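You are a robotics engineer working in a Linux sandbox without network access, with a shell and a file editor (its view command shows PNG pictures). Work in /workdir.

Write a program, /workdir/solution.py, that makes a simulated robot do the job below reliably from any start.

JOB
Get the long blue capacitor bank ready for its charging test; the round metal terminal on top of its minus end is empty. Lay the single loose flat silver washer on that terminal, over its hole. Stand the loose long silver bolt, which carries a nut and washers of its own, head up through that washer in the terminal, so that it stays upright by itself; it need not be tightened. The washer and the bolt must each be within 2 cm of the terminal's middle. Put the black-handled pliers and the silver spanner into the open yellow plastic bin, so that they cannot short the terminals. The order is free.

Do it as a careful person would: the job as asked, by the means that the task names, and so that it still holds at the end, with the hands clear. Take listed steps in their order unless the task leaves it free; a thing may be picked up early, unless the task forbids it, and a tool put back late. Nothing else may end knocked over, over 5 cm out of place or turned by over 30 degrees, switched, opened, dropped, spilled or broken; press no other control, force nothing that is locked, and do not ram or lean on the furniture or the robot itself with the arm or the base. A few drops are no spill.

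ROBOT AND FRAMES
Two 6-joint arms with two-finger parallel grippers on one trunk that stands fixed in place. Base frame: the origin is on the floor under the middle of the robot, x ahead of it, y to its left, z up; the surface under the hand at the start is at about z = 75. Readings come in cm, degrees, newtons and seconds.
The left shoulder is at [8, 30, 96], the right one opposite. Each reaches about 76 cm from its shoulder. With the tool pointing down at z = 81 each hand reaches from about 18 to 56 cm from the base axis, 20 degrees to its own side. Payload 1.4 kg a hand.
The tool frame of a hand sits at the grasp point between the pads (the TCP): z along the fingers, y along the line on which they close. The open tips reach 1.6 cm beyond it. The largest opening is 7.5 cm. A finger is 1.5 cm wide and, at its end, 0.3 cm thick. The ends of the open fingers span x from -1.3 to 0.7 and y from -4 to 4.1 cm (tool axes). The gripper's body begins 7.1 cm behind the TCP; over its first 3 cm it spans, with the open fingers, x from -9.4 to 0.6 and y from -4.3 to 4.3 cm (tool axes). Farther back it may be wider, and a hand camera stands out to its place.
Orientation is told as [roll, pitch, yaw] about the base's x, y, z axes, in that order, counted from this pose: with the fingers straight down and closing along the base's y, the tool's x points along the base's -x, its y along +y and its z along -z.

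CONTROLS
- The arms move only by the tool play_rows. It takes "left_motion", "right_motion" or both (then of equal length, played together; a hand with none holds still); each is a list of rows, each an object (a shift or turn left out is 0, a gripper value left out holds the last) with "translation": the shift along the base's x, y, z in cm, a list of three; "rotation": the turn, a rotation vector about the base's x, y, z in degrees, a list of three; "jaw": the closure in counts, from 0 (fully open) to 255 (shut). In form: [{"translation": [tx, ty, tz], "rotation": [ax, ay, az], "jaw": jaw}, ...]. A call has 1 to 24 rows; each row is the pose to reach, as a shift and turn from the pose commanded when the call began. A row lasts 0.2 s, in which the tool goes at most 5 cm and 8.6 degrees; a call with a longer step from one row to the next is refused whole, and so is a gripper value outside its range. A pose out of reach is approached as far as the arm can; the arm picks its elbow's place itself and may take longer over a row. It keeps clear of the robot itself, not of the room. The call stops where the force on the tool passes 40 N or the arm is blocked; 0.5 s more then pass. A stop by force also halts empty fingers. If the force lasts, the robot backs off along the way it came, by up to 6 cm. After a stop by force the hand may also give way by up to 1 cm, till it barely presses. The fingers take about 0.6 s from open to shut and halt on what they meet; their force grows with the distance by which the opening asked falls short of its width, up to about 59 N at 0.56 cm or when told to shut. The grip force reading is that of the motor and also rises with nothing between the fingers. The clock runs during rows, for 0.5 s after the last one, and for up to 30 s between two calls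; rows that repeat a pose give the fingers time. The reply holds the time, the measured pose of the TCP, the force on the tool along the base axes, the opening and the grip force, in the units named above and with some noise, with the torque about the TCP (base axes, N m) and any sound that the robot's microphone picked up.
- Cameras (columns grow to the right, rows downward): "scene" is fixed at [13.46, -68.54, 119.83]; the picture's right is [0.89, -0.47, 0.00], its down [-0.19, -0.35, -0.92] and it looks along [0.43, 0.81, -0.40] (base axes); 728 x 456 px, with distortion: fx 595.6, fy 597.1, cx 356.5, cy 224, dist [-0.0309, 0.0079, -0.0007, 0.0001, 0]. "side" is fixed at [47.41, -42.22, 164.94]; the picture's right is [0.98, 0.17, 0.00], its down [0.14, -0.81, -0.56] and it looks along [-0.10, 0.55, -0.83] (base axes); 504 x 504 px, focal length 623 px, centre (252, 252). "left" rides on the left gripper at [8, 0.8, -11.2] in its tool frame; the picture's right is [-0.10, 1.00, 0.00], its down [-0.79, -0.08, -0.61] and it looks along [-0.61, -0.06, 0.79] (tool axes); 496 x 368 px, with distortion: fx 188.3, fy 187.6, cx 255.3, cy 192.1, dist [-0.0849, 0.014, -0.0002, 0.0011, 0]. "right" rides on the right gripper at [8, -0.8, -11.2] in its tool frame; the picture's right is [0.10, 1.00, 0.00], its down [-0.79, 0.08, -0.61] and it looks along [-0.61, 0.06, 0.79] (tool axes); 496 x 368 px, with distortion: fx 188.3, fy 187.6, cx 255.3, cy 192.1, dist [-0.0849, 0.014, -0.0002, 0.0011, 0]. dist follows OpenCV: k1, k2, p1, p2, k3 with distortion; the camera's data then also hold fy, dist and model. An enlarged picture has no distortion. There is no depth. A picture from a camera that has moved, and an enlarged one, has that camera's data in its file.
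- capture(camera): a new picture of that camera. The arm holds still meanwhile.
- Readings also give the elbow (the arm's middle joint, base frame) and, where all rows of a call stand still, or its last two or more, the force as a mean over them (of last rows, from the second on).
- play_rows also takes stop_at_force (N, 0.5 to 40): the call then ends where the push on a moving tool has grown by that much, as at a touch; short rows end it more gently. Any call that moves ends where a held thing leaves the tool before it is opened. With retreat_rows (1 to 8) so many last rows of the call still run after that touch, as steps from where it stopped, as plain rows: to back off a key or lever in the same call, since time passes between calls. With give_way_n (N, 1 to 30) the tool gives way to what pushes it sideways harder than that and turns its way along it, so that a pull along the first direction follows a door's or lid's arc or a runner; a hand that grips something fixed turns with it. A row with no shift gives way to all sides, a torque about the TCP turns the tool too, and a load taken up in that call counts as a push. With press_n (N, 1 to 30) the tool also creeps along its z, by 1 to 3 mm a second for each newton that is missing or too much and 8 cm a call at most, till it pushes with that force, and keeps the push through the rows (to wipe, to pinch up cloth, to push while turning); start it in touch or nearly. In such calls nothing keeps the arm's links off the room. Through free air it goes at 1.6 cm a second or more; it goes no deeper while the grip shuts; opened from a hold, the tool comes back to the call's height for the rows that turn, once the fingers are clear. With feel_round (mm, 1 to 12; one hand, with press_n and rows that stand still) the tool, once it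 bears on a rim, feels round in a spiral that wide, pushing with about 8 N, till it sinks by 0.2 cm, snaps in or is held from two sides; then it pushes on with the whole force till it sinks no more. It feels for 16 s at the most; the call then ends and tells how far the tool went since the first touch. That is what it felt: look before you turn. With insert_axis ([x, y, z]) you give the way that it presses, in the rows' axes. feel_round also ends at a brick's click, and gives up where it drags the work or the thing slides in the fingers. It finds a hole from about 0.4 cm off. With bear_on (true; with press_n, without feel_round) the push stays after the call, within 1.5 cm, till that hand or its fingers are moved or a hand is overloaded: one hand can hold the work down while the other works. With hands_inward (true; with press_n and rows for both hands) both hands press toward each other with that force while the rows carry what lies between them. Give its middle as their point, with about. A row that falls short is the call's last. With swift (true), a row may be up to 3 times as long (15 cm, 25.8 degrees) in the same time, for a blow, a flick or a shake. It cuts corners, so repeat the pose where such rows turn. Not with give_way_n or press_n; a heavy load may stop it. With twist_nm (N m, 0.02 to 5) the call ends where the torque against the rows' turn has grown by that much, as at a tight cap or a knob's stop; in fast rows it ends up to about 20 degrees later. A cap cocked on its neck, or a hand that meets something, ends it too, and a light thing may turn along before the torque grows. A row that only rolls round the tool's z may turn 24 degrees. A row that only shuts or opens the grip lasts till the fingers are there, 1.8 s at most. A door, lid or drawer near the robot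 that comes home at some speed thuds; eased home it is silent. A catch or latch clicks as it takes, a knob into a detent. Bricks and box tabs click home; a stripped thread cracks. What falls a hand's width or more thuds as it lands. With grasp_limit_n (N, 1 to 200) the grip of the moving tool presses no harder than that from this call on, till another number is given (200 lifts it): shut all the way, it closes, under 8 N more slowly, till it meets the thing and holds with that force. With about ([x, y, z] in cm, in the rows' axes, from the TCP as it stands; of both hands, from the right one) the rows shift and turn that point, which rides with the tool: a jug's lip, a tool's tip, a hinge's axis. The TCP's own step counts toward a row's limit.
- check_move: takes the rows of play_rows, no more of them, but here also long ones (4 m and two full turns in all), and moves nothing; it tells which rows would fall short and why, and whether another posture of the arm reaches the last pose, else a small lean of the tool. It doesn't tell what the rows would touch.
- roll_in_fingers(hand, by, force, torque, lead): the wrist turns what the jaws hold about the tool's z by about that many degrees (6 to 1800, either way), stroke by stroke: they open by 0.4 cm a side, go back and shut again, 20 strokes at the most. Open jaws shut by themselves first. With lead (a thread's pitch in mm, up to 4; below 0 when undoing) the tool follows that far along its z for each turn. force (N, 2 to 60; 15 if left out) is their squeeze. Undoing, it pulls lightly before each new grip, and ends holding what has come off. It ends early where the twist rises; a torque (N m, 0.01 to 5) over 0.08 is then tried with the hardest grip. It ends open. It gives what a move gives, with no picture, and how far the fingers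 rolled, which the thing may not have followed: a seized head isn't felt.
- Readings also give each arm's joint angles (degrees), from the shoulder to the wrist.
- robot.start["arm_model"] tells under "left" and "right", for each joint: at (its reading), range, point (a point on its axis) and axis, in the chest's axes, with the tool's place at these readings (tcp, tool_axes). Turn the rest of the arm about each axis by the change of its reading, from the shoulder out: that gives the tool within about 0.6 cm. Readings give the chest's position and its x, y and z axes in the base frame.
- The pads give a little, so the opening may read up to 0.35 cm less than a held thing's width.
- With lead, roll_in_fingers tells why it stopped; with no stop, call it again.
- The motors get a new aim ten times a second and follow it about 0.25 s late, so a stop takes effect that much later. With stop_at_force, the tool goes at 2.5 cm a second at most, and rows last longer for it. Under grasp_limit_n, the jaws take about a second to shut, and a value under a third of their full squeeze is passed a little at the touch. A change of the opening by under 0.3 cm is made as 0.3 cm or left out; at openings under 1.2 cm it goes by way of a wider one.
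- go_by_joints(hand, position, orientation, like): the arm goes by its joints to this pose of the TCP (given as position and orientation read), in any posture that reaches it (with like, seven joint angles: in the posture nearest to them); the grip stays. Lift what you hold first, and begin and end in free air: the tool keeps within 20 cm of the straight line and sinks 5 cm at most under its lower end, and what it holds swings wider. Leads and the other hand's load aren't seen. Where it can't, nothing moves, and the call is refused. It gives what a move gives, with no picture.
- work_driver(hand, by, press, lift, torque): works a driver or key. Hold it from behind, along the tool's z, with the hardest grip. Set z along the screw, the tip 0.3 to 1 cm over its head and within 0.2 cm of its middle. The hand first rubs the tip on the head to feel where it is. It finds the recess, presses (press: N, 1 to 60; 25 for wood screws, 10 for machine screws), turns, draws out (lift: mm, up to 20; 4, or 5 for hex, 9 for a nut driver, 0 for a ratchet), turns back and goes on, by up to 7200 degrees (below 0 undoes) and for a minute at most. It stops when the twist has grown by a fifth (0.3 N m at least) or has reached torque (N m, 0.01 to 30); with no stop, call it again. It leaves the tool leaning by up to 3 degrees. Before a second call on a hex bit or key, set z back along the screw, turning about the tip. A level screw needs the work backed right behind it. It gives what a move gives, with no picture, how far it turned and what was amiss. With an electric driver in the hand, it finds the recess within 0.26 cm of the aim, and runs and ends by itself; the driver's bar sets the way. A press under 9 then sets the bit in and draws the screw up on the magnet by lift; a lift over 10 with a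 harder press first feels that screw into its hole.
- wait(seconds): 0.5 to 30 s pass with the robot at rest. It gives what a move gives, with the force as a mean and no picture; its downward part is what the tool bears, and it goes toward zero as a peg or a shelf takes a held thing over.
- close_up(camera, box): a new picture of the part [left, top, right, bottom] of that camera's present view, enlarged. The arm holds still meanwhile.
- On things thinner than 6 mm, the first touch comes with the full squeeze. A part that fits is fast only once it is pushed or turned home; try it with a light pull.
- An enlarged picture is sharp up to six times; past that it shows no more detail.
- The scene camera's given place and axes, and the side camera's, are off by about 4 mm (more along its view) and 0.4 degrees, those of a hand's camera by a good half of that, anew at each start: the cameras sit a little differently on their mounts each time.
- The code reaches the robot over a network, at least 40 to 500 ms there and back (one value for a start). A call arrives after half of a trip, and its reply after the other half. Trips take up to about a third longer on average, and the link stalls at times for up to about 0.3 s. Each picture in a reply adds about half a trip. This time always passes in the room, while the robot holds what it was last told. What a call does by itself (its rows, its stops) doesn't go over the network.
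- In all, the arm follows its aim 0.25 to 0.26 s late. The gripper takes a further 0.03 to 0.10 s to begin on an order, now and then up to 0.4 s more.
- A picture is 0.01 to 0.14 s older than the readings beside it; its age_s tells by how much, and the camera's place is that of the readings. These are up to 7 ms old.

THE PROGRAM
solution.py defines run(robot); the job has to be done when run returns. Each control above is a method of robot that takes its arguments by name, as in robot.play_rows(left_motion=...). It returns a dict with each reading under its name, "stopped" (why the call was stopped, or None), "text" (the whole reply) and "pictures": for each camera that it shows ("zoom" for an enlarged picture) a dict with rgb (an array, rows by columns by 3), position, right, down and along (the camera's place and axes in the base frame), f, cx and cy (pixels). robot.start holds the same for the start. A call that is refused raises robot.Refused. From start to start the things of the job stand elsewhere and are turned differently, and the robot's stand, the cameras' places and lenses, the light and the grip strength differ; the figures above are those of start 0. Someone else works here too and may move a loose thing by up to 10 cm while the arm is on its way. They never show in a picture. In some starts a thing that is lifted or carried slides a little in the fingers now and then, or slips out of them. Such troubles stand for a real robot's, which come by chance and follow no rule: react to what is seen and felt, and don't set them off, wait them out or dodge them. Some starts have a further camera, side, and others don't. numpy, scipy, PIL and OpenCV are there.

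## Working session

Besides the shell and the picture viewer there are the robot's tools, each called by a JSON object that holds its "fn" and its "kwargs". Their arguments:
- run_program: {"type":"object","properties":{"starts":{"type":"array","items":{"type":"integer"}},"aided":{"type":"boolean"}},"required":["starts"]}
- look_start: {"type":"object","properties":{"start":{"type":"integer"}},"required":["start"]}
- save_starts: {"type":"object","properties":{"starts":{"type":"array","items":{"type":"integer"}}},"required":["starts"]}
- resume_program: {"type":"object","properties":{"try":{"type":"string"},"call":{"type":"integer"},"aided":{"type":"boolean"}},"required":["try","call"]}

Start 0 reads:
t: 0.0
left_position: [30.68, 29.86, 88.47]
left_orientation: [-0.1, -0.3, -0.4]
left_ft_force: [1.1, -0.5, -0.3]
left_wrist_torque: [-0.01, 0.0, 0.01]
left_width: 7.5
left_gripper_force: 0.0
left_joint angles: [0.3, 7.9, 0.0, 118.3, 53.5, 89.9, -0.1]
left_elbow: [11.59, 30.0, 122.2]
right_position: [39.69, -29.78, 88.42]
right_orientation: [0.3, 0.1, 0.6]
right_ft_force: [0.1, 0.4, -0.4]
right_wrist_torque: [-0.01, -0.01, -0.01]
right_width: 7.5
right_gripper_force: 0.1
right_joint angles: [0.3, 26.8, 0.0, 93.3, 59.9, 89.7, -0.3]
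right_elbow: [19.9, -29.9, 119.62]
chest position: [-0.01, -0.01, 95.99]
chest axes: [[1.0, 0.0, 0.0], [0.0, 1.0, 0.0], [0.0, 0.0, 1.0]]
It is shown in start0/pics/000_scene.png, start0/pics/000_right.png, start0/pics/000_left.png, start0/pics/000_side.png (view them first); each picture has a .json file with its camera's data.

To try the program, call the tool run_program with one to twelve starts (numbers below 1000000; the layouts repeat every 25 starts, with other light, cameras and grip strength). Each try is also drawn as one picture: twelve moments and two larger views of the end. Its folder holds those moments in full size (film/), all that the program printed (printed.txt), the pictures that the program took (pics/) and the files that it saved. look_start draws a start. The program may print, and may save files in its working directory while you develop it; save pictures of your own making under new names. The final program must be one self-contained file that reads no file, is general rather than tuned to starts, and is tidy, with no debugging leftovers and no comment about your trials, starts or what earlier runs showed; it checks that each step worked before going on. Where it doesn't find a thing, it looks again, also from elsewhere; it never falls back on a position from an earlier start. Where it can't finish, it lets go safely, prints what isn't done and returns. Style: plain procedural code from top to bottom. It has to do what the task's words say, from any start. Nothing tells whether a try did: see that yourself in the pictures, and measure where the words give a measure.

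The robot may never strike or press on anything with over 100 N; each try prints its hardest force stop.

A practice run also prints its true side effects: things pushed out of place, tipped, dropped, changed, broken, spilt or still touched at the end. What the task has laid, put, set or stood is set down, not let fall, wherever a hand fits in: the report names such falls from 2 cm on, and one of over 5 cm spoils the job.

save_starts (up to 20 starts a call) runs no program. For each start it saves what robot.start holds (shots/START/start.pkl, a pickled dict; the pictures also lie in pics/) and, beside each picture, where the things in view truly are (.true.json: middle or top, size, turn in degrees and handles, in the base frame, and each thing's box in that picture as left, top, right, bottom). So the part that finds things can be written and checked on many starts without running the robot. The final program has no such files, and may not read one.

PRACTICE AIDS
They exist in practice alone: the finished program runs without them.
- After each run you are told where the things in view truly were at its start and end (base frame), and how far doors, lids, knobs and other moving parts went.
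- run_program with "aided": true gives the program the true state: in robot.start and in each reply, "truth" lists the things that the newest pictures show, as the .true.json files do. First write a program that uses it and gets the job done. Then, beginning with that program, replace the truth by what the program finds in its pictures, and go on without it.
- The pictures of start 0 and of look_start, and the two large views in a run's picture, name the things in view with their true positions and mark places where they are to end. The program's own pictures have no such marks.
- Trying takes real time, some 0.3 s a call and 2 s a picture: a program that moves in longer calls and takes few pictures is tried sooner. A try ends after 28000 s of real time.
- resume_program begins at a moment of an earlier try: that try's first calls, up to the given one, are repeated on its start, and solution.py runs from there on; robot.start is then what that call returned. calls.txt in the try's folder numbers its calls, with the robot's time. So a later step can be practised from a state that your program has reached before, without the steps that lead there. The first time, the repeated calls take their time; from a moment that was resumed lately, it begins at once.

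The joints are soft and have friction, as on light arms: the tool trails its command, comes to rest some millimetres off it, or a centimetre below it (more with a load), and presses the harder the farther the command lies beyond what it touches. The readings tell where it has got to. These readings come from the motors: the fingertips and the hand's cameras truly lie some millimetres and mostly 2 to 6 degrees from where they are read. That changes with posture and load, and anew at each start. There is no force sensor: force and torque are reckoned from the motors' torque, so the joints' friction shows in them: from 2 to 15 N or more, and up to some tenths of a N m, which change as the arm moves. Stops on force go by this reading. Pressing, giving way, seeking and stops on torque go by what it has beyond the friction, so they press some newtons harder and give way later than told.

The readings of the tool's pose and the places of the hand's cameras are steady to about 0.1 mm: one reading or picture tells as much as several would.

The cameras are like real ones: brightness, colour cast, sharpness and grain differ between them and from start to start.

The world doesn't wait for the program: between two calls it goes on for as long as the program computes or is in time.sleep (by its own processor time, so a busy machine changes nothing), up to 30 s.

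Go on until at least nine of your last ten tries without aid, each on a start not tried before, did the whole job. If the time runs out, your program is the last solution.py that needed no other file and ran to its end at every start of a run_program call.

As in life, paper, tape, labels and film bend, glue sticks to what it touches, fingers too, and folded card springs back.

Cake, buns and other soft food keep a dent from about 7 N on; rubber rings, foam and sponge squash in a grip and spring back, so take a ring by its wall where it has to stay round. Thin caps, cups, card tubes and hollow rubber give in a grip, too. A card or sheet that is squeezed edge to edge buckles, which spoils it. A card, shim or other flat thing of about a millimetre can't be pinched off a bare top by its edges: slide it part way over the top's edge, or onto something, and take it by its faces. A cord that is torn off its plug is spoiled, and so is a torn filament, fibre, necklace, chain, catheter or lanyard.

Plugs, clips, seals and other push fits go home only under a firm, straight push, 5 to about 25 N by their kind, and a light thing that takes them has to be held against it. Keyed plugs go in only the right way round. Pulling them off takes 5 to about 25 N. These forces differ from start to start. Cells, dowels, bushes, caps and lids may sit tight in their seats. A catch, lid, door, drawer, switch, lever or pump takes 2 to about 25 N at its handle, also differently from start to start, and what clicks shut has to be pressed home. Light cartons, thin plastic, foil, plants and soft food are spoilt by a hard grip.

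```bash
cd /workdir; ls -laR . | head -60; for f in start0/pics/*.json; do echo $f; cat $f; echo; done; nproc; free -g; python3 -V; pip list 2>/dev/null
```

```text
.:
total 16
drwxr-xr-x  4 agent agent 4096 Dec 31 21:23 .
drwxr-xr-x 22 root  root  4096 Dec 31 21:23 ..
drwxr-xr-x  2 agent agent 4096 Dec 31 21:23 pics
drwxr-xr-x  3 agent agent 4096 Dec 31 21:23 start0

./pics:
total 8
drwxr-xr-x 2 agent agent 4096 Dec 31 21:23 .
drwxr-xr-x 4 agent agent 4096 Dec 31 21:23 ..

./start0:
total 12
drwxr-xr-x 3 agent agent 4096 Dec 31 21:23 .
drwxr-xr-x 4 agent agent 4096 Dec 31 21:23 ..
drwxr-xr-x 2 agent agent 4096 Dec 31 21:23 pics

./start0/pics:
total 1456
drwxr-xr-x 2 agent agent   4096 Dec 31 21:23 .
drwxr-xr-x 3 agent agent   4096 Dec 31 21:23 ..
-rw-r--r-- 1 agent agent    274 Jan  1  1970 000_left.json
-rw-r--r-- 1 agent agent 282321 Jan  1  1970 000_left.png
-rw-r--r-- 1 agent agent    273 Jan  1  1970 000_right.json
-rw-r--r-- 1 agent agent 231408 Jan  1  1970 000_right.png
-rw-r--r-- 1 agent agent    276 Jan  1  1970 000_scene.json
-rw-r--r-- 1 agent agent 546627 Jan  1  1970 000_scene.png
-rw-r--r-- 1 agent agent    193 Jan  1  1970 000_side.json
-rw-r--r-- 1 agent agent 398410 Jan  1  1970 000_side.png
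start0/pics/000_left.json
{"position": [22.61, 30.71, 99.62], "right": [0.105, 0.9944, -0.0008], "down": [0.7828, -0.0822, 0.6167], "along": [0.6132, -0.0654, -0.7872], "f": 188.3, "cx": 255.3, "cy": 192.1, "fy": 187.6, "dist": [-0.0849, 0.014, -0.0002, 0.0011, 0], "model": "radial", "age_s": 0.037}
start0/pics/000_right.json
{"position": [31.8, -30.65, 99.71], "right": [-0.1067, 0.9943, 0.0048], "down": [0.7871, 0.0815, 0.6114], "along": [0.6074, 0.0689, -0.7914], "f": 188.3, "cx": 255.3, "cy": 192.1, "fy": 187.6, "dist": [-0.0849, 0.014, -0.0002, 0.0011, 0], "model": "radial", "age_s": 0.036}
start0/pics/000_scene.json
{"position": [13.46, -68.54, 119.83], "right": [0.8851, -0.4655, 0.0], "down": [-0.1865, -0.3546, -0.9162], "along": [0.4265, 0.8109, -0.4007], "f": 595.6, "cx": 356.5, "cy": 224.0, "fy": 597.1, "dist": [-0.0309, 0.0079, -0.0007, 0.0001, 0], "model": "radial", "age_s": 0.033}
start0/pics/000_side.json
{"position": [47.41, -42.22, 164.94], "right": [0.9847, 0.1742, 0.0], "down": [0.144, -0.8141, -0.5626], "along": [-0.098, 0.554, -0.8267], "f": 623.2, "cx": 252.0, "cy": 252.0, "age_s": 0.023}
2
               total        used        free      shared  buff/cache   available
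Mem:               3           0           3           0           0           3
Swap:              0           0           0
Python 3.13.15
```

View /workdir/start0/pics/000_scene.png

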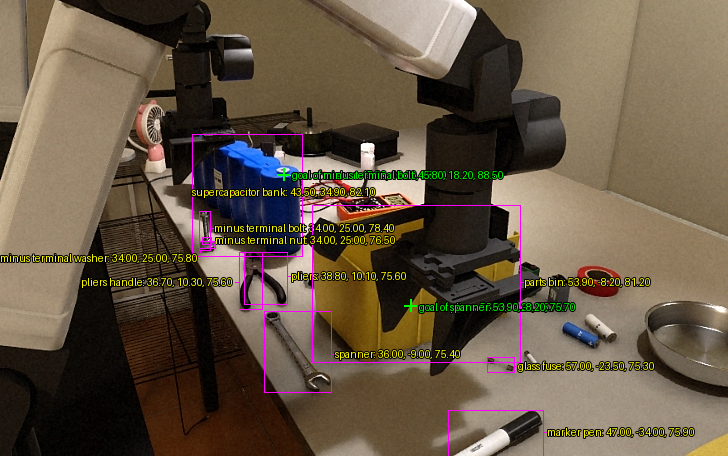

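View /workdir/start0/pics/000_side.png

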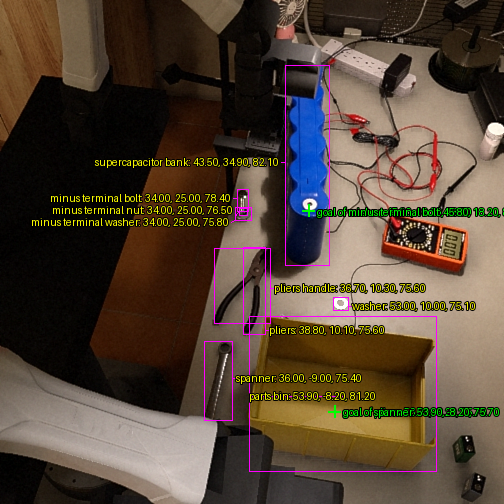

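View /workdir/start0/pics/000_left.png

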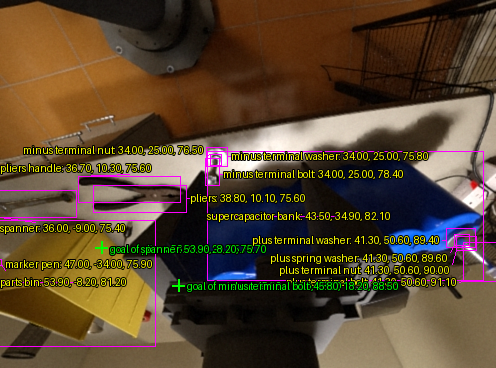

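View /workdir/start0/pics/000_right.png

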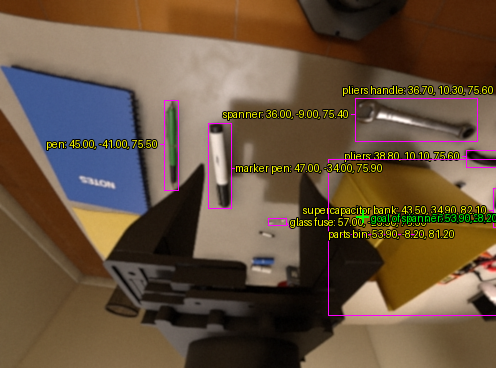

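{"fn": "save_starts", "kwargs": {"starts": [0,1,2,3,4,5,6,7,8,9,10,11,12,13,14,15,16,17,18,19]}}

```text
shots/0: start.pkl, pics/000_scene.true.json, pics/000_right.true.json, pics/000_left.true.json, pics/000_side.true.json
shots/1: start.pkl, pics/000_scene.true.json, pics/000_right.true.json, pics/000_left.true.json, pics/000_side.true.json
shots/2: start.pkl, pics/000_scene.true.json, pics/000_right.true.json, pics/000_left.true.json, pics/000_side.true.json
shots/3: start.pkl, pics/000_scene.true.json, pics/000_right.true.json, pics/000_left.true.json, pics/000_side.true.json
shots/4: start.pkl, pics/000_scene.true.json, pics/000_right.true.json, pics/000_left.true.json, pics/000_side.true.json
shots/5: start.pkl, pics/000_scene.true.json, pics/000_right.true.json, pics/000_left.true.json, pics/000_side.true.json
shots/6: start.pkl, pics/000_scene.true.json, pics/000_right.true.json, pics/000_left.true.json, pics/000_side.true.json
shots/7: start.pkl, pics/000_scene.true.json, pics/000_right.true.json, pics/000_left.true.json, pics/000_side.true.json
shots/8: start.pkl, pics/000_scene.true.json, pics/000_right.true.json, pics/000_left.true.json, pics/000_side.true.json
shots/9: start.pkl, pics/000_scene.true.json, pics/000_right.true.json, pics/000_left.true.json, pics/000_side.true.json
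shots/10: start.pkl, pics/000_scene.true.json, pics/000_right.true.json, pics/000_left.true.json, pics/000_side.true.json
shots/11: start.pkl, pics/000_scene.true.json, pics/000_right.true.json, pics/000_left.true.json, pics/000_side.true.json
shots/12: start.pkl, pics/000_scene.true.json, pics/000_right.true.json, pics/000_left.true.json, pics/000_side.true.json
shots/13: start.pkl, pics/000_scene.true.json, pics/000_right.true.json, pics/000_left.true.json, pics/000_side.true.json
shots/14: start.pkl, pics/000_scene.true.json, pics/000_right.true.json, pics/000_left.true.json, pics/000_side.true.json
shots/15: start.pkl, pics/000_scene.true.json, pics/000_right.true.json, pics/000_left.true.json, pics/000_side.true.json
shots/16: start.pkl, pics/000_scene.true.json, pics/000_right.true.json, pics/000_left.true.json, pics/000_side.true.json
shots/17: start.pkl, pics/000_scene.true.json, pics/000_right.true.json, pics/000_left.true.json, pics/000_side.true.json
shots/18: start.pkl, pics/000_scene.true.json, pics/000_right.true.json, pics/000_left.true.json, pics/000_side.true.json
shots/19: start.pkl, pics/000_scene.true.json, pics/000_right.true.json, pics/000_left.true.json, pics/000_side.true.json
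```

```bash
cd /workdir; ls -R shots | head -40; python3 -c "import numpy, scipy, cv2, PIL; print(numpy.__version__, scipy.__version__, cv2.__version__, PIL.__version__)"; python3 -c "import torch" ; python3 -c "import sklearn"; python3 -c "import matplotlib"; which gcc g++ cc clang
```

```text
shots:
0
1
10
11
12
13
14
15
16
17
18
19
2
3
4
5
6
7
8
9

shots/0:
pics
start.pkl

shots/0/pics:
000_left.json
000_left.png
000_left.true.json
000_right.json
000_right.png
000_right.true.json
000_scene.json
000_scene.png
000_scene.true.json
000_side.json
000_side.png
000_side.true.json

2.3.5 1.16.1 4.12.0 12.3.0Traceback (most recent call last):
  File "<string>", line 1, in <module>
    import torch
ModuleNotFoundError: No module named 'torch'
Traceback (most recent call last):
  File "<string>", line 1, in <module>
    import sklearn
ModuleNotFoundError: No module named 'sklearn'
Traceback (most recent call last):
  File "<string>", line 1, in <module>
    import matplotlib
ModuleNotFoundError: No module named 'matplotlib'
which: no gcc in (/usr/local/sbin:/usr/local/bin:/usr/sbin:/usr/bin:/sbin:/bin)
which: no g++ in (/usr/local/sbin:/usr/local/bin:/usr/sbin:/usr/bin:/sbin:/bin)
which: no cc in (/usr/local/sbin:/usr/local/bin:/usr/sbin:/usr/bin:/sbin:/bin)
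which: no clang in (/usr/local/sbin:/usr/local/bin:/usr/sbin:/usr/bin:/sbin:/bin)
```

```bash
cd /workdir; cat shots/0/pics/000_side.true.json; echo; cat shots/0/pics/000_scene.true.json; echo; cat shots/0/pics/000_left.true.json; python3 -c "
import pickle
d=pickle.load(open('shots/0/start.pkl','rb'))
for k,v in d.items():
    if k=='pictures':
        for c,p in v.items():
            print(c,{a:(b if a!='rgb' else b.shape) for a,b in p.items()})
    else: print(k,':',v)
"
```

```text
{"time_s": 0.0, "things": [{"name": "washer", "centre": [53.0, 10.0, 75.1], "size": [2.4, 2.4, 0.3], "yaw": -90.0, "tilt": 0, "foot_top_z": [75.0, 75.3], "box": [333, 297, 348, 310]}, {"name": "supercapacitor bank", "centre": [43.5, 34.9, 82.1], "size": [37.4, 6.2, 14.3], "yaw": -82.0, "tilt": 0, "foot_top_z": [75.0, 89.3], "box": [285, 65, 329, 265]}, {"name": "minus terminal bolt", "centre": [34.0, 25.0, 78.4], "size": [1.8, 1.8, 6.8], "yaw": -90.0, "tilt": 0, "foot_top_z": [75.0, 81.8], "box": [237, 189, 248, 211]}, {"name": "pliers", "centre": [38.8, 10.1, 75.6], "size": [16.4, 4.1, 1.2], "yaw": 81.0, "tilt": 0, "foot_top_z": [74.9, 76.2], "box": [243, 247, 265, 334]}, {"name": "parts bin", "centre": [53.9, -8.2, 81.2], "size": [15.0, 23.5, 12.5], "yaw": 91.0, "tilt": 0, "foot_top_z": [75.0, 87.5], "handles": [[65.3, -8.0, 81.5]], "box": [249, 316, 436, 471]}, {"name": "spanner", "centre": [36.0, -9.0, 75.4], "size": [17.4, 3.0, 0.9], "yaw": -90.0, "tilt": 1, "foot_top_z": [74.8, 75.9], "handles": [[35.9, -9.1, 75.4]], "box": [204, 341, 232, 420]}, {"name": "minus terminal nut", "centre": [34.0, 25.0, 76.5], "handles": [[34.0, 25.0, 76.5]], "moves": "turns", "axis": [0.0, 0.0, 1.0], "pivot": [34.0, 25.0, 75.8], "now": 90.0, "shut_open": [0.0, 12470.0], "box": [239, 208, 247, 215]},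 {"name": "minus terminal washer", "centre": [34.0, 25.0, 75.8], "moves": "slides", "axis": [0.0, 0.0, 1.0], "now": -0.02, "shut_open": [0.0, 4.3], "box": [235, 207, 251, 220]}, {"name": "marker pen", "centre": [47.0, -34.0, 75.9], "size": [13.5, 2.0, 1.8], "yaw": 7.0, "tilt": 0, "foot_top_z": [75.0, 76.8]}, {"name": "pen", "centre": [45.0, -41.0, 75.5], "size": [14.2, 1.2, 1.0], "yaw": -6.0, "tilt": 0, "foot_top_z": [75.0, 76.0]}, {"name": "glass fuse", "centre": [57.0, -23.5, 75.3], "size": [3.2, 0.6, 0.6], "yaw": -65.0, "tilt": 0, "foot_top_z": [75.0, 75.6]}, {"name": "plus terminal washer", "centre": [41.3, 50.6, 89.4], "moves": "slides", "axis": [0.0, 0.0, 1.0], "now": -0.0, "shut_open": [0.0, 2.7]}, {"name": "plus spring washer", "centre": [41.3, 50.6, 89.6], "moves": "slides", "axis": [0.0, 0.0, 1.0], "now": 0.03, "shut_open": [0.0, 2.8]}, {"name": "plus terminal nut", "centre": [41.3, 50.6, 90.0], "handles": [[41.3, 50.6, 90.0]], "moves": "turns", "axis": [0.0, 0.0, 1.0], "pivot": [41.3, 50.6, 89.3], "now": 90.0, "shut_open": [0.0, 7862.0]}, {"name": "plus terminal bolt", "centre": [41.3, 50.6, 91.1], "size": [1.8, 1.8, 5.2], "yaw": -82.0, "tilt": 0, "foot_top_z": [88.5, 93.7]}, {"name": "pliers handle", "centre": [36.7, 10.3, 75.6], "handles": [[34.2, 5.7, 75.6]], "moves": "turns", "axis": [0.0, -0.01, -1.0], "pivot": [38.4, 13.4, 74.9], "now": 5.0, "shut_open": [0.0, 34.0], "box": [214, 248, 270, 323]}]}
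{"time_s": 0.0, "things": [{"name": "washer", "centre": [53.0, 10.0, 75.1], "size": [2.4, 2.4, 0.3], "yaw": -90.0, "tilt": 0, "foot_top_z": [75.0, 75.3]}, {"name": "supercapacitor bank", "centre": [43.5, 34.9, 82.1], "size": [37.4, 6.2, 14.3], "yaw": -82.0, "tilt": 0, "foot_top_z": [75.0, 89.3], "box": [192, 134, 302, 256]}, {"name": "minus terminal bolt", "centre": [34.0, 25.0, 78.4], "size": [1.8, 1.8, 6.8], "yaw": -90.0, "tilt": 0, "foot_top_z": [75.0, 81.8], "box": [199, 211, 210, 250]}, {"name": "pliers", "centre": [38.8, 10.1, 75.6], "size": [16.4, 4.1, 1.2], "yaw": 81.0, "tilt": 0, "foot_top_z": [74.9, 76.2], "box": [244, 252, 287, 304]}, {"name": "parts bin", "centre": [53.9, -8.2, 81.2], "size": [15.0, 23.5, 12.5], "yaw": 91.0, "tilt": 0, "foot_top_z": [75.0, 87.5], "handles": [[65.3, -8.0, 81.5]], "box": [312, 205, 520, 362]}, {"name": "spanner", "centre": [36.0, -9.0, 75.4], "size": [17.4, 3.0, 0.9], "yaw": -90.0, "tilt": 1, "foot_top_z": [74.8, 75.9], "handles": [[35.9, -9.1, 75.4]], "box": [264, 311, 331, 392]}, {"name": "minus terminal nut", "centre": [34.0, 25.0, 76.5], "handles": [[34.0, 25.0, 76.5]], "moves": "turns", "axis": [0.0, 0.0, 1.0], "pivot": [34.0, 25.0, 75.8], "now": 90.0, "shut_open": [0.0, 12470.0], "box": [202, 237, 211, 244]}, {"name": "minus terminal washer", "centre": [34.0, 25.0, 75.8], "moves": "slides", "axis": [0.0, 0.0, 1.0], "now": -0.02, "shut_open": [0.0, 4.3], "box": [199, 241, 215, 248]}, {"name": "marker pen", "centre": [47.0, -34.0, 75.9], "size": [13.5, 2.0, 1.8], "yaw": 7.0, "tilt": 0, "foot_top_z": [75.0, 76.8], "box": [448, 410, 543, 459]}, {"name": "pen", "centre": [45.0, -41.0, 75.5], "size": [14.2, 1.2, 1.0], "yaw": -6.0, "tilt": 0, "foot_top_z": [75.0, 76.0]}, {"name": "glass fuse", "centre": [57.0, -23.5, 75.3], "size":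 [3.2, 0.6, 0.6], "yaw": -65.0, "tilt": 0, "foot_top_z": [75.0, 75.6], "box": [487, 357, 514, 372]}, {"name": "plus terminal washer", "centre": [41.3, 50.6, 89.4], "moves": "slides", "axis": [0.0, 0.0, 1.0], "now": -0.0, "shut_open": [0.0, 2.7]}, {"name": "plus spring washer", "centre": [41.3, 50.6, 89.6], "moves": "slides", "axis": [0.0, 0.0, 1.0], "now": 0.03, "shut_open": [0.0, 2.8]}, {"name": "plus terminal nut", "centre": [41.3, 50.6, 90.0], "handles": [[41.3, 50.6, 90.0]], "moves": "turns", "axis": [0.0, 0.0, 1.0], "pivot": [41.3, 50.6, 89.3], "now": 90.0, "shut_open": [0.0, 7862.0]}, {"name": "plus terminal bolt", "centre": [41.3, 50.6, 91.1], "size": [1.8, 1.8, 5.2], "yaw": -82.0, "tilt": 0, "foot_top_z": [88.5, 93.7]}, {"name": "pliers handle", "centre": [36.7, 10.3, 75.6], "handles": [[34.2, 5.7, 75.6]], "moves": "turns", "axis": [0.0, -0.01, -1.0], "pivot": [38.4, 13.4, 74.9], "now": 5.0, "shut_open": [0.0, 34.0], "box": [239, 252, 262, 309]}]}
{"time_s": 0.0, "things": [{"name": "washer", "centre": [53.0, 10.0, 75.1], "size": [2.4, 2.4, 0.3], "yaw": -90.0, "tilt": 0, "foot_top_z": [75.0, 75.3]}, {"name": "supercapacitor bank", "centre": [43.5, 34.9, 82.1], "size": [37.4, 6.2, 14.3], "yaw": -82.0, "tilt": 0, "foot_top_z": [75.0, 89.3], "box": [207, 151, 483, 280]}, {"name": "minus terminal bolt", "centre": [34.0, 25.0, 78.4], "size": [1.8, 1.8, 6.8], "yaw": -90.0, "tilt": 0, "foot_top_z": [75.0, 81.8], "box": [205, 158, 219, 185]}, {"name": "pliers", "centre": [38.8, 10.1, 75.6], "size": [16.4, 4.1, 1.2], "yaw": 81.0, "tilt": 0, "foot_top_z": [74.9, 76.2], "box": [93, 185, 186, 212]}, {"name": "parts bin", "centre": [53.9, -8.2, 81.2], "size": [15.0, 23.5, 12.5], "yaw": 91.0, "tilt": 0, "foot_top_z": [75.0, 87.5], "handles": [[65.3, -8.0, 81.5]], "box": [-5, 220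, 155, 346]}, {"name": "spanner", "centre": [36.0, -9.0, 75.4], "size": [17.4, 3.0, 0.9], "yaw": -90.0, "tilt": 1, "foot_top_z": [74.8, 75.9], "handles": [[35.9, -9.1, 75.4]], "box": [-6, 190, 76, 217]}, {"name": "minus terminal nut", "centre": [34.0, 25.0, 76.5], "handles": [[34.0, 25.0, 76.5]], "moves": "turns", "axis": [0.0, 0.0, 1.0], "pivot": [34.0, 25.0, 75.8], "now": 90.0, "shut_open": [0.0, 12470.0], "box": [210, 154, 221, 165]}, {"name": "minus terminal washer", "centre": [34.0, 25.0, 75.8], "moves": "slides", "axis": [0.0, 0.0, 1.0], "now": -0.02, "shut_open": [0.0, 4.3], "box": [206, 147, 227, 166]}, {"name": "marker pen", "centre": [47.0, -34.0, 75.9], "size": [13.5, 2.0, 1.8], "yaw": 7.0, "tilt": 0, "foot_top_z": [75.0, 76.8], "box": [-5, 259, 1, 265]}, {"name": "pen", "centre": [45.0, -41.0, 75.5], "size": [14.2, 1.2, 1.0], "yaw": -6.0, "tilt": 0, "foot_top_z": [75.0, 76.0]}, {"name": "glass fuse", "centre": [57.0, -23.5, 75.3], "size": [3.2, 0.6, 0.6], "yaw": -65.0, "tilt": 0, "foot_top_z": [75.0, 75.6]}, {"name": "plus terminal washer", "centre": [41.3, 50.6, 89.4], "moves": "slides", "axis": [0.0, 0.0, 1.0], "now": -0.0, "shut_open": [0.0, 2.7], "box": [446, 228, 475, 247]}, {"name": "plus spring washer", "centre": [41.3, 50.6, 89.6], "moves": "slides", "axis": [0.0, 0.0, 1.0], "now": 0.03, "shut_open": [0.0, 2.8], "box": [454, 234, 469, 245]}, {"name": "plus terminal nut", "centre": [41.3, 50.6, 90.0], "handles": [[41.3, 50.6, 90.0]], "moves": "turns", "axis": [0.0, 0.0, 1.0], "pivot": [41.3, 50.6, 89.3], "now": 90.0, "shut_open": [0.0, 7862.0], "box": [456, 236, 476, 250]}, {"name": "plus terminal bolt", "centre": [41.3, 50.6, 91.1], "size": [1.8, 1.8, 5.2], "yaw": -82.0, "tilt": 0, "foot_top_z": [88.5, 93.7], "box": [463, 242, 513, 281]}, {"name": "pliers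 handle", "centre": [36.7, 10.3, 75.6], "handles": [[34.2, 5.7, 75.6]], "moves": "turns", "axis": [0.0, -0.01, -1.0], "pivot": [38.4, 13.4, 74.9], "now": 5.0, "shut_open": [0.0, 34.0], "box": [78, 176, 180, 202]}]}stopped : None
text : t: 0.0
left_position: [30.68, 29.86, 88.47]
left_orientation: [-0.1, -0.3, -0.4]
left_ft_force: [1.1, -0.5, -0.3]
left_wrist_torque: [-0.01, 0.0, 0.01]
left_width: 7.5
left_gripper_force: 0.0
left_joint angles: [0.3, 7.9, 0.0, 118.3, 53.5, 89.9, -0.1]
left_elbow: [11.59, 30.0, 122.2]
right_position: [39.69, -29.78, 88.42]
right_orientation: [0.3, 0.1, 0.6]
right_ft_force: [0.1, 0.4, -0.4]
right_wrist_torque: [-0.01, -0.01, -0.01]
right_width: 7.5
right_gripper_force: 0.1
right_joint angles: [0.3, 26.8, 0.0, 93.3, 59.9, 89.7, -0.3]
right_elbow: [19.9, -29.9, 119.62]
chest position: [-0.01, -0.01, 95.99]
chest axes: [[1.0, 0.0, 0.0], [0.0, 1.0, 0.0], [0.0, 0.0, 1.0]]
t : 0.0
left_position : [30.68, 29.86, 88.47]
left_orientation : [-0.1, -0.3, -0.4]
left_ft_force : [1.1, -0.5, -0.3]
left_wrist_torque : [-0.01, 0.0, 0.01]
left_width : 7.5
left_gripper_force : 0.0
left_joint angles : [0.3, 7.9, 0.0, 118.3, 53.5, 89.9, -0.1]
left_elbow : [11.59, 30.0, 122.2]
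right_position : [39.69, -29.78, 88.42]
right_orientation : [0.3, 0.1, 0.6]
right_ft_force : [0.1, 0.4, -0.4]
right_wrist_torque : [-0.01, -0.01, -0.01]
right_width : 7.5
right_gripper_force : 0.1
right_joint angles : [0.3, 26.8, 0.0, 93.3, 59.9, 89.7, -0.3]
right_elbow : [19.9, -29.9, 119.62]
chest position : [-0.01, -0.01, 95.99]
chest axes : [[1.0, 0.0, 0.0], [0.0, 1.0, 0.0], [0.0, 0.0, 1.0]]
scene {'position': array([ 13.46, -68.54, 119.83]), 'right': array([ 0.8851, -0.4655,  0.    ]), 'down': array([-0.1865, -0.3546, -0.9162]), 'along': array([ 0.4265,  0.8109, -0.4007]), 'f': 595.6, 'cx': 356.5, 'cy': 224.0, 'fy': 597.1, 'dist': array([-0.0309,  0.0079, -0.0007,  0.0001,  0.    ]), 'model': 'radial', 'age_s': 0.033, 'rgb': (456, 728, 3)}
right {'position': array([ 31.8 , -30.65,  99.71]), 'right': array([-0.1067,  0.9943,  0.0048]), 'down': array([0.7871, 0.0815, 0.6114]), 'along': array([ 0.6074,  0.0689, -0.7914]), 'f': 188.3, 'cx': 255.3, 'cy': 192.1, 'fy': 187.6, 'dist': array([-0.0849,  0.014 , -0.0002,  0.0011,  0.    ]), 'model': 'radial', 'age_s': 0.036, 'rgb': (368, 496, 3)}
left {'position': array([22.61, 30.71, 99.62]), 'right': array([ 1.050e-01,  9.944e-01, -8.000e-04]), 'down': array([ 0.7828, -0.0822,  0.6167]), 'along': array([ 0.6132, -0.0654, -0.7872]), 'f': 188.3, 'cx': 255.3, 'cy': 192.1, 'fy': 187.6, 'dist': array([-0.0849,  0.014 , -0.0002,  0.0011,  0.    ]), 'model': 'radial', 'age_s': 0.037, 'rgb': (368, 496, 3)}
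side {'position': array([ 47.41, -42.22, 164.94]), 'right': array([0.9847, 0.1742, 0.    ]), 'down': array([ 0.144 , -0.8141, -0.5626]), 'along': array([-0.098 ,  0.554 , -0.8267]), 'f': 623.2, 'cx': 252.0, 'cy': 252.0, 'age_s': 0.023, 'rgb': (504, 504, 3)}
arm_model : {'left': {'at': [0.26, 7.86, 0.0, 118.3, 53.5, 89.94, -0.14], 'range': [[-148.0, 173.0], [-88.0, 118.0], [0.0, 0.0], [2.0, 175.0], [-88.0, 88.0], [2.0, 178.0], [-118.0, 118.0]], 'point': [[6.0, 30.0, -4.09], [8.0, 29.99, 0.0], [8.0, 29.99, 0.0], [11.61, 29.97, 26.15], [34.93, 29.86, 16.54], [38.92, 29.85, 9.16], [35.0, 29.86, 5.61]], 'axis': [[0.0, 0.0, -1.0], [0.0046, 1.0, 0.0], [0.0, 0.0, 0.0], [0.0046, 1.0, 0.0], [0.0046, 1.0, 0.0], [1.0, -0.0046, 0.006], [-0.006, 0.0011, 1.0]], 'slides': [False, False, False, False, False, False, False], 'tcp': [30.68, 29.88, -7.52], 'tool_axes': [[-1.0, 0.007, -0.006], [0.007, 1.0, -0.0011], [0.006, -0.0011, -1.0]]}, 'right': {'at': [0.29, 26.84, 0.0, 93.28, 59.93, 89.72, -0.28], 'range': [[-148.0, 173.0], [-88.0, 118.0], [0.0, 0.0], [2.0, 175.0], [-88.0, 88.0], [2.0, 178.0], [-118.0, 118.0]], 'point': [[6.0, -30.0, -4.09], [8.0, -29.99, 0.0], [8.0, -29.99, 0.0], [19.92, -29.93, 23.56], [44.12, -29.81, 16.45], [48.07, -29.79, 9.04], [44.11, -29.79, 5.52]], 'axis': [[0.0, 0.0, 1.0], [-0.005, 1.0, 0.0], [0.0, 0.0, 0.0], [-0.005, 1.0, 0.0], [-0.005, 1.0, 0.0], [-1.0, -0.005, 0.001], [-0.0011, 0.005, -1.0]], 'slides': [False, False, False, False, False, False, False], 'tcp': [39.7, -29.77, -7.58], 'tool_axes': [[-1.0, -0.01, 0.001], [-0.01, 0.9999, 0.005], [-0.0011, 0.005, -1.0]]}}
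```

{"fn": "save_starts", "kwargs": {"starts": [20,21,22,23,24]}}

```text
shots/20: start.pkl, pics/000_scene.true.json, pics/000_right.true.json, pics/000_left.true.json, pics/000_side.true.json
shots/21: start.pkl, pics/000_scene.true.json, pics/000_right.true.json, pics/000_left.true.json, pics/000_side.true.json
shots/22: start.pkl, pics/000_scene.true.json, pics/000_right.true.json, pics/000_left.true.json, pics/000_side.true.json
shots/23: start.pkl, pics/000_scene.true.json, pics/000_right.true.json, pics/000_left.true.json, pics/000_side.true.json
shots/24: start.pkl, pics/000_scene.true.json, pics/000_right.true.json, pics/000_left.true.json, pics/000_side.true.json
```

```bash
cd /workdir; cat > layouts.py <<'E'
import json,glob,pickle
for s in range(25):
    T={}
    for f in glob.glob(f'shots/{s}/pics/*.true.json'):
        for t in json.load(open(f))['things']: T[t['name']]=t
    d=pickle.load(open(f'shots/{s}/start.pkl','rb'))
    def g(n):
        t=T.get(n)
        if not t: return '-'
        return '%5.1f %5.1f %4.1f y%4d t%d'%(*t['centre'],t['yaw'],t['tilt'])
    print(s,'side' if 'side' in d['pictures'] else '    ','|W',g('washer'),'|B',g('supercapacitor bank'),'|b',g('minus terminal bolt'),'|P',g('pliers'),'|S',g('spanner'),'|bin',g('parts bin'))
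print()
for s in range(25):
    T={}
    for f in glob.glob(f'shots/{s}/pics/*.true.json'):
        for t in json.load(open(f))['things']: T[t['name']]=t
    d=pickle.load(open(f'shots/{s}/start.pkl','rb'))
    print(s,d['left_position'],d['right_position'],d['chest position'],d['pictures']['scene']['position'],d['pictures']['scene']['f'],d['pictures']['left']['f'],d['pictures']['left']['rgb'].shape,[T[n]['size'] for n in ['washer','supercapacitor bank','minus terminal bolt','pliers','spanner','parts bin']], T['washer']['foot_top_z'],len(T))
E
python3 layouts.py
python3 -c "
import cv2,numpy as np
for k,rng in enumerate([range(0,9),range(9,18),range(16,25)]):
    ims=[cv2.resize(cv2.imread(f'shots/{s}/pics/000_scene.png'),(640,400),interpolation=cv2.INTER_AREA) for s in rng]
    cv2.imwrite(f'/tmp/scene{k}.png',np.vstack([np.hstack(ims[i*3:i*3+3]) for i in range(3)]))
"
```

```text
0 side |W  53.0  10.0 75.1 y -90 t0 |B  43.5  34.9 82.1 y -82 t0 |b  34.0  25.0 78.4 y -90 t0 |P  38.8  10.1 75.6 y  81 t0 |S  36.0  -9.0 75.4 y -90 t1 |bin  53.9  -8.2 81.2 y  91 t0
1 side |W  48.0   5.0 75.1 y -90 t0 |B  38.5  29.9 82.1 y -82 t0 |b  29.0  20.0 78.4 y -90 t0 |P  33.8   5.1 75.6 y  81 t0 |S  28.6 -18.1 75.4 y  84 t1 |bin  48.0 -17.0 81.2 y -90 t0
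2 side |W  53.0   0.0 75.1 y -90 t0 |B  43.5  24.9 82.1 y -82 t0 |b  34.0  15.0 78.4 y -90 t0 |P  38.8   0.1 75.6 y  81 t0 |S  33.0 -19.7 75.4 y  85 t1 |bin  53.0 -22.0 81.2 y -90 t0
3 side |W  58.0  10.0 75.1 y -90 t0 |B  48.5  34.9 82.1 y -82 t0 |b  39.0  25.0 78.4 y -90 t0 |P  43.8  10.1 75.6 y  81 t0 |S  38.2 -10.0 75.4 y  83 t1 |bin  58.0 -12.0 81.2 y -90 t0
4 side |W  53.0   0.0 75.1 y -90 t0 |B  43.5  24.9 82.1 y -82 t0 |b  34.0  15.0 78.4 y -90 t0 |P  38.8   0.1 75.6 y  81 t0 |S  34.3 -20.0 75.4 y  75 t1 |bin  53.0 -22.0 81.2 y -90 t0
5 side |W  48.0  10.0 75.1 y -90 t0 |B  38.5  34.9 82.1 y -82 t0 |b  29.0  25.0 78.4 y -90 t0 |P  33.8  10.1 75.6 y  81 t0 |S  30.0 -14.0 75.4 y -85 t1 |bin  48.0 -12.0 81.2 y -90 t0
6 side |W  48.0   0.0 75.1 y -90 t0 |B  38.5  24.9 82.1 y -82 t0 |b  29.0  15.0 78.4 y -90 t0 |P  33.8   0.1 75.6 y  81 t0 |S  30.0 -29.9 75.4 y -75 t1 |bin  51.8 -19.4 81.2 y  81 t0
7 side |W  53.0   0.0 75.1 y -90 t0 |B  43.5  24.9 82.1 y -82 t0 |b  34.0  15.0 78.4 y -90 t0 |P  38.8   0.1 75.6 y  81 t0 |S  37.9 -20.6 75.4 y -88 t1 |bin  56.2 -19.5 81.2 y -90 t0
8 side |W  53.0   5.0 75.1 y -90 t0 |B  43.5  29.9 82.1 y -82 t0 |b  34.0  20.0 78.4 y -90 t0 |P  33.7   6.5 75.6 y  90 t1 |S  35.6 -13.2 75.4 y  94 t1 |bin  54.3 -13.2 81.2 y  89 t0
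9 side |W  48.0  10.0 75.1 y -90 t0 |B  38.5  34.9 82.1 y -82 t0 |b  29.0  25.0 78.4 y -90 t0 |P  31.4   6.2 75.6 y  76 t0 |S  30.9 -16.2 75.4 y 101 t1 |bin  48.0 -12.0 81.2 y -90 t0
10 side |W  53.0   5.0 75.1 y -90 t0 |B  43.5  29.9 82.1 y -82 t0 |b  34.0  20.0 78.4 y -90 t0 |P  38.8   5.1 75.6 y  81 t0 |S  34.3 -19.6 75.4 y -74 t1 |bin  53.0 -17.0 81.2 y -90 t0
11 side |W  53.0  10.0 75.1 y -90 t0 |B  43.5  34.9 82.1 y -82 t0 |b  34.0  25.0 78.4 y -90 t0 |P  38.8  10.1 75.6 y  81 t0 |S  34.8 -13.2 75.4 y  66 t1 |bin  53.0 -12.0 81.2 y -90 t0
12 side |W  48.0  10.0 75.1 y -90 t0 |B  38.5  34.9 82.1 y -82 t0 |b  29.0  25.0 78.4 y -90 t0 |P  33.8  10.1 75.6 y  81 t0 |S  29.9 -18.2 75.4 y -87 t1 |bin  48.0 -12.0 81.2 y -90 t0
13 side |W  48.0   5.0 75.1 y -90 t0 |B  38.5  29.9 82.1 y -82 t0 |b  29.0  20.0 78.4 y -90 t0 |P  33.8   5.1 75.6 y  81 t0 |S  29.6 -17.5 75.4 y -88 t1 |bin  46.5 -17.3 81.2 y -92 t0
14 side |W  53.0   5.0 75.1 y -90 t0 |B  43.5  29.9 82.1 y -82 t0 |b  34.0  20.0 78.4 y -90 t0 |P  38.8   5.1 75.6 y  81 t0 |S  36.0 -14.0 75.4 y -90 t1 |bin  52.9 -14.7 81.2 y -96 t0
15 side |W  53.0   5.0 75.1 y -90 t0 |B  43.5  29.9 82.1 y -82 t0 |b  34.0  20.0 78.4 y -90 t0 |P  38.8   5.1 75.6 y  81 t0 |S  35.0 -14.8 75.4 y-111 t1 |bin  53.0 -17.0 81.2 y -90 t0
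16 side |W  48.0   5.0 75.1 y -90 t0 |B  38.5  29.9 82.1 y -82 t0 |b  29.0  20.0 78.4 y -90 t0 |P  33.8   5.1 75.6 y  81 t0 |S  29.5 -19.1 75.4 y -94 t1 |bin  48.0 -17.0 81.2 y -90 t0
17 side |W  53.0   5.0 75.1 y -90 t0 |B  43.5  29.9 82.1 y -82 t0 |b  34.0  20.0 78.4 y -90 t0 |P  38.8   5.1 75.6 y  81 t0 |S  33.7 -22.5 75.4 y -82 t1 |bin  56.3 -15.7 81.2 y  81 t0
18 side |W  53.0   5.0 75.1 y -90 t0 |B  43.5  29.9 82.1 y -82 t0 |b  34.0  20.0 78.4 y -90 t0 |P  38.8   5.1 75.6 y  81 t0 |S  34.5 -20.3 75.4 y  95 t1 |bin  53.0 -17.0 81.2 y -90 t0
19 side |W  48.0  10.0 75.1 y -90 t0 |B  38.5  34.9 82.1 y -82 t0 |b  29.0  25.0 78.4 y -90 t0 |P  33.8  10.1 75.6 y  81 t0 |S  28.9 -12.7 75.4 y-102 t1 |bin  48.0 -12.0 81.2 y -90 t0
20 side |W  58.0  10.0 75.1 y -90 t0 |B  48.5  34.9 82.1 y -82 t0 |b  39.0  25.0 78.4 y -90 t0 |P  43.8  10.1 75.6 y  81 t0 |S  42.2 -13.7 75.4 y -93 t1 |bin  58.0 -12.0 81.2 y -90 t0
21 side |W  48.0   5.0 75.1 y -90 t0 |B  38.5  29.9 82.1 y -82 t0 |b  29.0  20.0 78.4 y -90 t0 |P  33.8   5.1 75.6 y  81 t0 |S  29.6 -16.2 75.4 y  89 t1 |bin  48.0 -17.0 81.2 y -90 t0
22 side |W  48.0  10.0 75.1 y -90 t0 |B  38.5  34.9 82.1 y -82 t0 |b  29.0  25.0 78.4 y -90 t0 |P  33.8  10.1 75.6 y  81 t0 |S  31.2 -16.8 75.4 y -80 t1 |bin  48.0 -12.0 81.2 y -90 t0
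23 side |W  53.0  10.0 75.1 y -90 t0 |B  43.5  34.9 82.1 y -82 t0 |b  34.0  25.0 78.4 y -90 t0 |P  38.8  10.1 75.6 y  81 t0 |S  34.2 -12.2 75.4 y 101 t1 |bin  55.3 -10.9 81.2 y -82 t0
24 side |W  48.0   5.0 75.1 y -90 t0 |B  38.5  29.9 82.1 y -82 t0 |b  29.0  20.0 78.4 y -90 t0 |P  33.8   5.1 75.6 y  81 t0 |S  31.9 -17.4 75.4 y  99 t1 |bin  48.3 -15.0 81.2 y -88 t0

0 [30.68, 29.86, 88.47] [39.69, -29.78, 88.42] [-0.01, -0.01, 95.99] [ 13.46 -68.54 119.83] 595.6 188.3 (368, 496, 3) [[2.4, 2.4, 0.3], [37.4, 6.2, 14.3], [1.8, 1.8, 6.8], [16.4, 4.1, 1.2], [17.4, 3.0, 0.9], [15.0, 23.5, 12.5]] [75.0, 75.3] 16
1 [30.72, 30.01, 88.56] [39.75, -30.19, 88.48] [0.02, -0.01, 96.01] [ 82.72 -56.06 131.27] 490.7 188.3 (368, 496, 3) [[2.4, 2.4, 0.3], [37.4, 6.2, 14.3], [1.8, 1.8, 6.8], [16.4, 4.1, 1.2], [17.4, 3.0, 0.9], [15.0, 23.5, 12.5]] [75.0, 75.3] 16
2 [30.64, 30.09, 88.5] [39.8, -30.08, 88.46] [-0.02, -0.01, 96.0] [126.82 -67.08 146.49] 595.6 188.3 (368, 496, 3) [[2.4, 2.4, 0.3], [37.4, 6.2, 14.3], [1.8, 1.8, 6.8], [16.4, 4.1, 1.2], [17.4, 3.0, 0.9], [15.0, 23.5, 12.5]] [75.0, 75.3] 16
3 [39.94, 29.99, 89.43] [39.82, -30.1, 88.43] [0.0, 0.0, 96.01] [123.4  -73.46 131.02] 595.6 188.3 (368, 496, 3) [[2.4, 2.4, 0.3], [37.4, 6.2, 14.3], [1.8, 1.8, 6.8], [16.4, 4.1, 1.2], [17.4, 3.0, 0.9], [15.0, 23.5, 12.5]] [75.0, 75.3] 16
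4 [30.63, 30.23, 88.52] [39.89, -30.1, 88.44] [0.0, 0.02, 96.0] [105.31 -48.85 121.66] 542.6 188.3 (368, 496, 3) [[2.4, 2.4, 0.3], [37.4, 6.2, 14.3], [1.8, 1.8, 6.8], [16.4, 4.1, 1.2], [17.4, 3.0, 0.9], [15.0, 23.5, 12.5]] [75.0, 75.3] 16
5 [30.53, 29.74, 88.56] [39.7, -30.31, 88.44] [0.01, -0.01, 96.0] [ 84.41 -52.38 128.7 ] 508.2 188.3 (368, 496, 3) [[2.4, 2.4, 0.3], [37.4, 6.2, 14.3], [1.8, 1.8, 6.8], [16.4, 4.1, 1.2], [17.4, 3.0, 0.9], [15.0, 23.5, 12.5]] [75.0, 75.3] 16
6 [30.57, 30.06, 88.6] [39.74, -29.98, 88.58] [-0.01, -0.02, 96.0] [107.25 -46.89 121.72] 560.5 188.3 (368, 496, 3) [[2.4, 2.4, 0.3], [37.4, 6.2, 14.3], [1.8, 1.8, 6.8], [16.4, 4.1, 1.2], [17.4, 3.0, 0.9], [15.0, 23.5, 12.5]] [75.0, 75.3] 16
7 [30.62, 30.23, 88.41] [39.71, -30.0, 88.3] [-0.01, -0.0, 96.0] [105.22 -88.61 143.76] 595.6 188.3 (368, 496, 3) [[2.4, 2.4, 0.3], [37.4, 6.2, 14.3], [1.8, 1.8, 6.8], [16.4, 4.1, 1.2], [17.4, 3.0, 0.9], [15.0, 23.5, 12.5]] [75.0, 75.3] 16
8 [30.3, 30.0, 88.67] [39.74, -30.13, 88.43] [0.01, 0.0, 96.01] [104.15 -42.84 119.02] 544.8 188.3 (368, 496, 3) [[2.4, 2.4, 0.3], [37.4, 6.2, 14.3], [1.8, 1.8, 6.8], [16.4, 4.1, 1.2], [17.4, 3.0, 0.9], [15.0, 23.5, 12.5]] [75.0, 75.3] 16
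9 [30.3, 30.04, 88.86] [39.45, -30.05, 88.54] [0.0, -0.01, 95.99] [113.58 -69.66 141.82] 595.6 188.3 (368, 496, 3) [[2.4, 2.4, 0.3], [37.4, 6.2, 14.3], [1.8, 1.8, 6.8], [16.4, 4.1, 1.2], [17.4, 3.0, 0.9], [15.0, 23.5, 12.5]] [75.0, 75.3] 16
10 [30.69, 30.16, 88.44] [39.37, -30.07, 88.43] [0.0, -0.0, 96.0] [104.95 -46.91 112.79] 578.5 188.3 (368, 496, 3) [[2.4, 2.4, 0.3], [37.4, 6.2, 14.3], [1.8, 1.8, 6.8], [16.4, 4.1, 1.2], [17.4, 3.0, 0.9], [15.0, 23.5, 12.5]] [75.0, 75.3] 16
11 [30.85, 29.71, 88.62] [39.81, -30.05, 88.55] [0.0, 0.0, 95.98] [102.09 -44.72 115.01] 570.1 188.3 (368, 496, 3) [[2.4, 2.4, 0.3], [37.4, 6.2, 14.3], [1.8, 1.8, 6.8], [16.4, 4.1, 1.2], [17.4, 3.0, 0.9], [15.0, 23.5, 12.5]] [75.0, 75.3] 16
12 [30.74, 29.78, 88.44] [39.94, -30.08, 88.46] [0.02, 0.01, 96.01] [115.28 -74.44 132.8 ] 595.6 188.3 (368, 496, 3) [[2.4, 2.4, 0.3], [37.4, 6.2, 14.3], [1.8, 1.8, 6.8], [16.4, 4.1, 1.2], [17.4, 3.0, 0.9], [15.0, 23.5, 12.5]] [75.0, 75.3] 16
13 [30.64, 30.25, 88.57] [39.71, -30.04, 88.5] [-0.01, -0.0, 95.99] [106.23 -78.24 144.49] 595.6 188.3 (368, 496, 3) [[2.4, 2.4, 0.3], [37.4, 6.2, 14.3], [1.8, 1.8, 6.8], [16.4, 4.1, 1.2], [17.4, 3.0, 0.9], [15.0, 23.5, 12.5]] [75.0, 75.3] 16
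14 [30.66, 30.02, 88.46] [39.77, -30.31, 88.43] [-0.01, -0.0, 96.01] [ 46.61  91.78 126.93] 556.3 188.3 (368, 496, 3) [[2.4, 2.4, 0.3], [37.4, 6.2, 14.3], [1.8, 1.8, 6.8], [16.4, 4.1, 1.2], [17.4, 3.0, 0.9], [15.0, 23.5, 12.5]] [75.0, 75.3] 16
15 [30.58, 30.11, 88.46] [39.71, -30.25, 88.43] [-0.0, -0.02, 95.99] [125.63 -71.41 130.89] 595.6 188.3 (368, 496, 3) [[2.4, 2.4, 0.3], [37.4, 6.2, 14.3], [1.8, 1.8, 6.8], [16.4, 4.1, 1.2], [17.4, 3.0, 0.9], [15.0, 23.5, 12.5]] [75.0, 75.3] 16
16 [30.64, 30.0, 88.64] [39.96, -30.01, 88.59] [-0.0, -0.01, 95.99] [112.98 -80.32 127.41] 595.6 188.3 (368, 496, 3) [[2.4, 2.4, 0.3], [37.4, 6.2, 14.3], [1.8, 1.8, 6.8], [16.4, 4.1, 1.2], [17.4, 3.0, 0.9], [15.0, 23.5, 12.5]] [75.0, 75.3] 16
17 [30.67, 29.98, 88.43] [39.95, -30.26, 88.45] [-0.01, -0.01, 95.99] [122.71 -74.94 140.33] 595.6 188.3 (368, 496, 3) [[2.4, 2.4, 0.3], [37.4, 6.2, 14.3], [1.8, 1.8, 6.8], [16.4, 4.1, 1.2], [17.4, 3.0, 0.9], [15.0, 23.5, 12.5]] [75.0, 75.3] 16
18 [30.69, 30.22, 88.47] [39.79, -30.08, 88.43] [0.01, -0.01, 96.01] [ 92.32 -54.81 126.13] 508.4 188.3 (368, 496, 3) [[2.4, 2.4, 0.3], [37.4, 6.2, 14.3], [1.8, 1.8, 6.8], [16.4, 4.1, 1.2], [17.4, 3.0, 0.9], [15.0, 23.5, 12.5]] [75.0, 75.3] 16
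19 [30.59, 30.12, 88.52] [39.83, -30.18, 88.46] [0.0, -0.01, 96.0] [ 98.19 -38.   127.8 ] 526.2 188.3 (368, 496, 3) [[2.4, 2.4, 0.3], [37.4, 6.2, 14.3], [1.8, 1.8, 6.8], [16.4, 4.1, 1.2], [17.4, 3.0, 0.9], [15.0, 23.5, 12.5]] [75.0, 75.3] 16
20 [39.64, 30.05, 88.5] [39.75, -30.0, 88.44] [0.0, 0.0, 96.0] [ 54.3   96.06 119.45] 565.2 188.3 (368, 496, 3) [[2.4, 2.4, 0.3], [37.4, 6.2, 14.3], [1.8, 1.8, 6.8], [16.4, 4.1, 1.2], [17.4, 3.0, 0.9], [15.0, 23.5, 12.5]] [75.0, 75.3] 16
21 [30.81, 30.05, 88.53] [39.74, -30.2, 88.48] [0.0, 0.01, 95.99] [104.25 -40.48 115.26] 582.9 188.3 (368, 496, 3) [[2.4, 2.4, 0.3], [37.4, 6.2, 14.3], [1.8, 1.8, 6.8], [16.4, 4.1, 1.2], [17.4, 3.0, 0.9], [15.0, 23.5, 12.5]] [75.0, 75.3] 16
22 [30.59, 29.89, 88.57] [39.72, -30.01, 88.46] [0.01, 0.01, 95.99] [ 97.78 -44.93 117.41] 563.0 188.3 (368, 496, 3) [[2.4, 2.4, 0.3], [37.4, 6.2, 14.3], [1.8, 1.8, 6.8], [16.4, 4.1, 1.2], [17.4, 3.0, 0.9], [15.0, 23.5, 12.5]] [75.0, 75.3] 16
23 [30.54, 29.88, 88.56] [39.94, -30.29, 88.43] [-0.01, -0.01, 96.0] [ 49.64  94.41 127.87] 542.8 188.3 (368, 496, 3) [[2.4, 2.4, 0.3], [37.4, 6.2, 14.3], [1.8, 1.8, 6.8], [16.4, 4.1, 1.2], [17.4, 3.0, 0.9], [15.0, 23.5, 12.5]] [75.0, 75.3] 16
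24 [30.64, 30.25, 88.55] [39.88, -30.11, 88.48] [-0.0, 0.0, 96.01] [ 95.76 -46.44 124.15] 526.4 188.3 (368, 496, 3) [[2.4, 2.4, 0.3], [37.4, 6.2, 14.3], [1.8, 1.8, 6.8], [16.4, 4.1, 1.2], [17.4, 3.0, 0.9], [15.0, 23.5, 12.5]] [75.0, 75.3] 16
```

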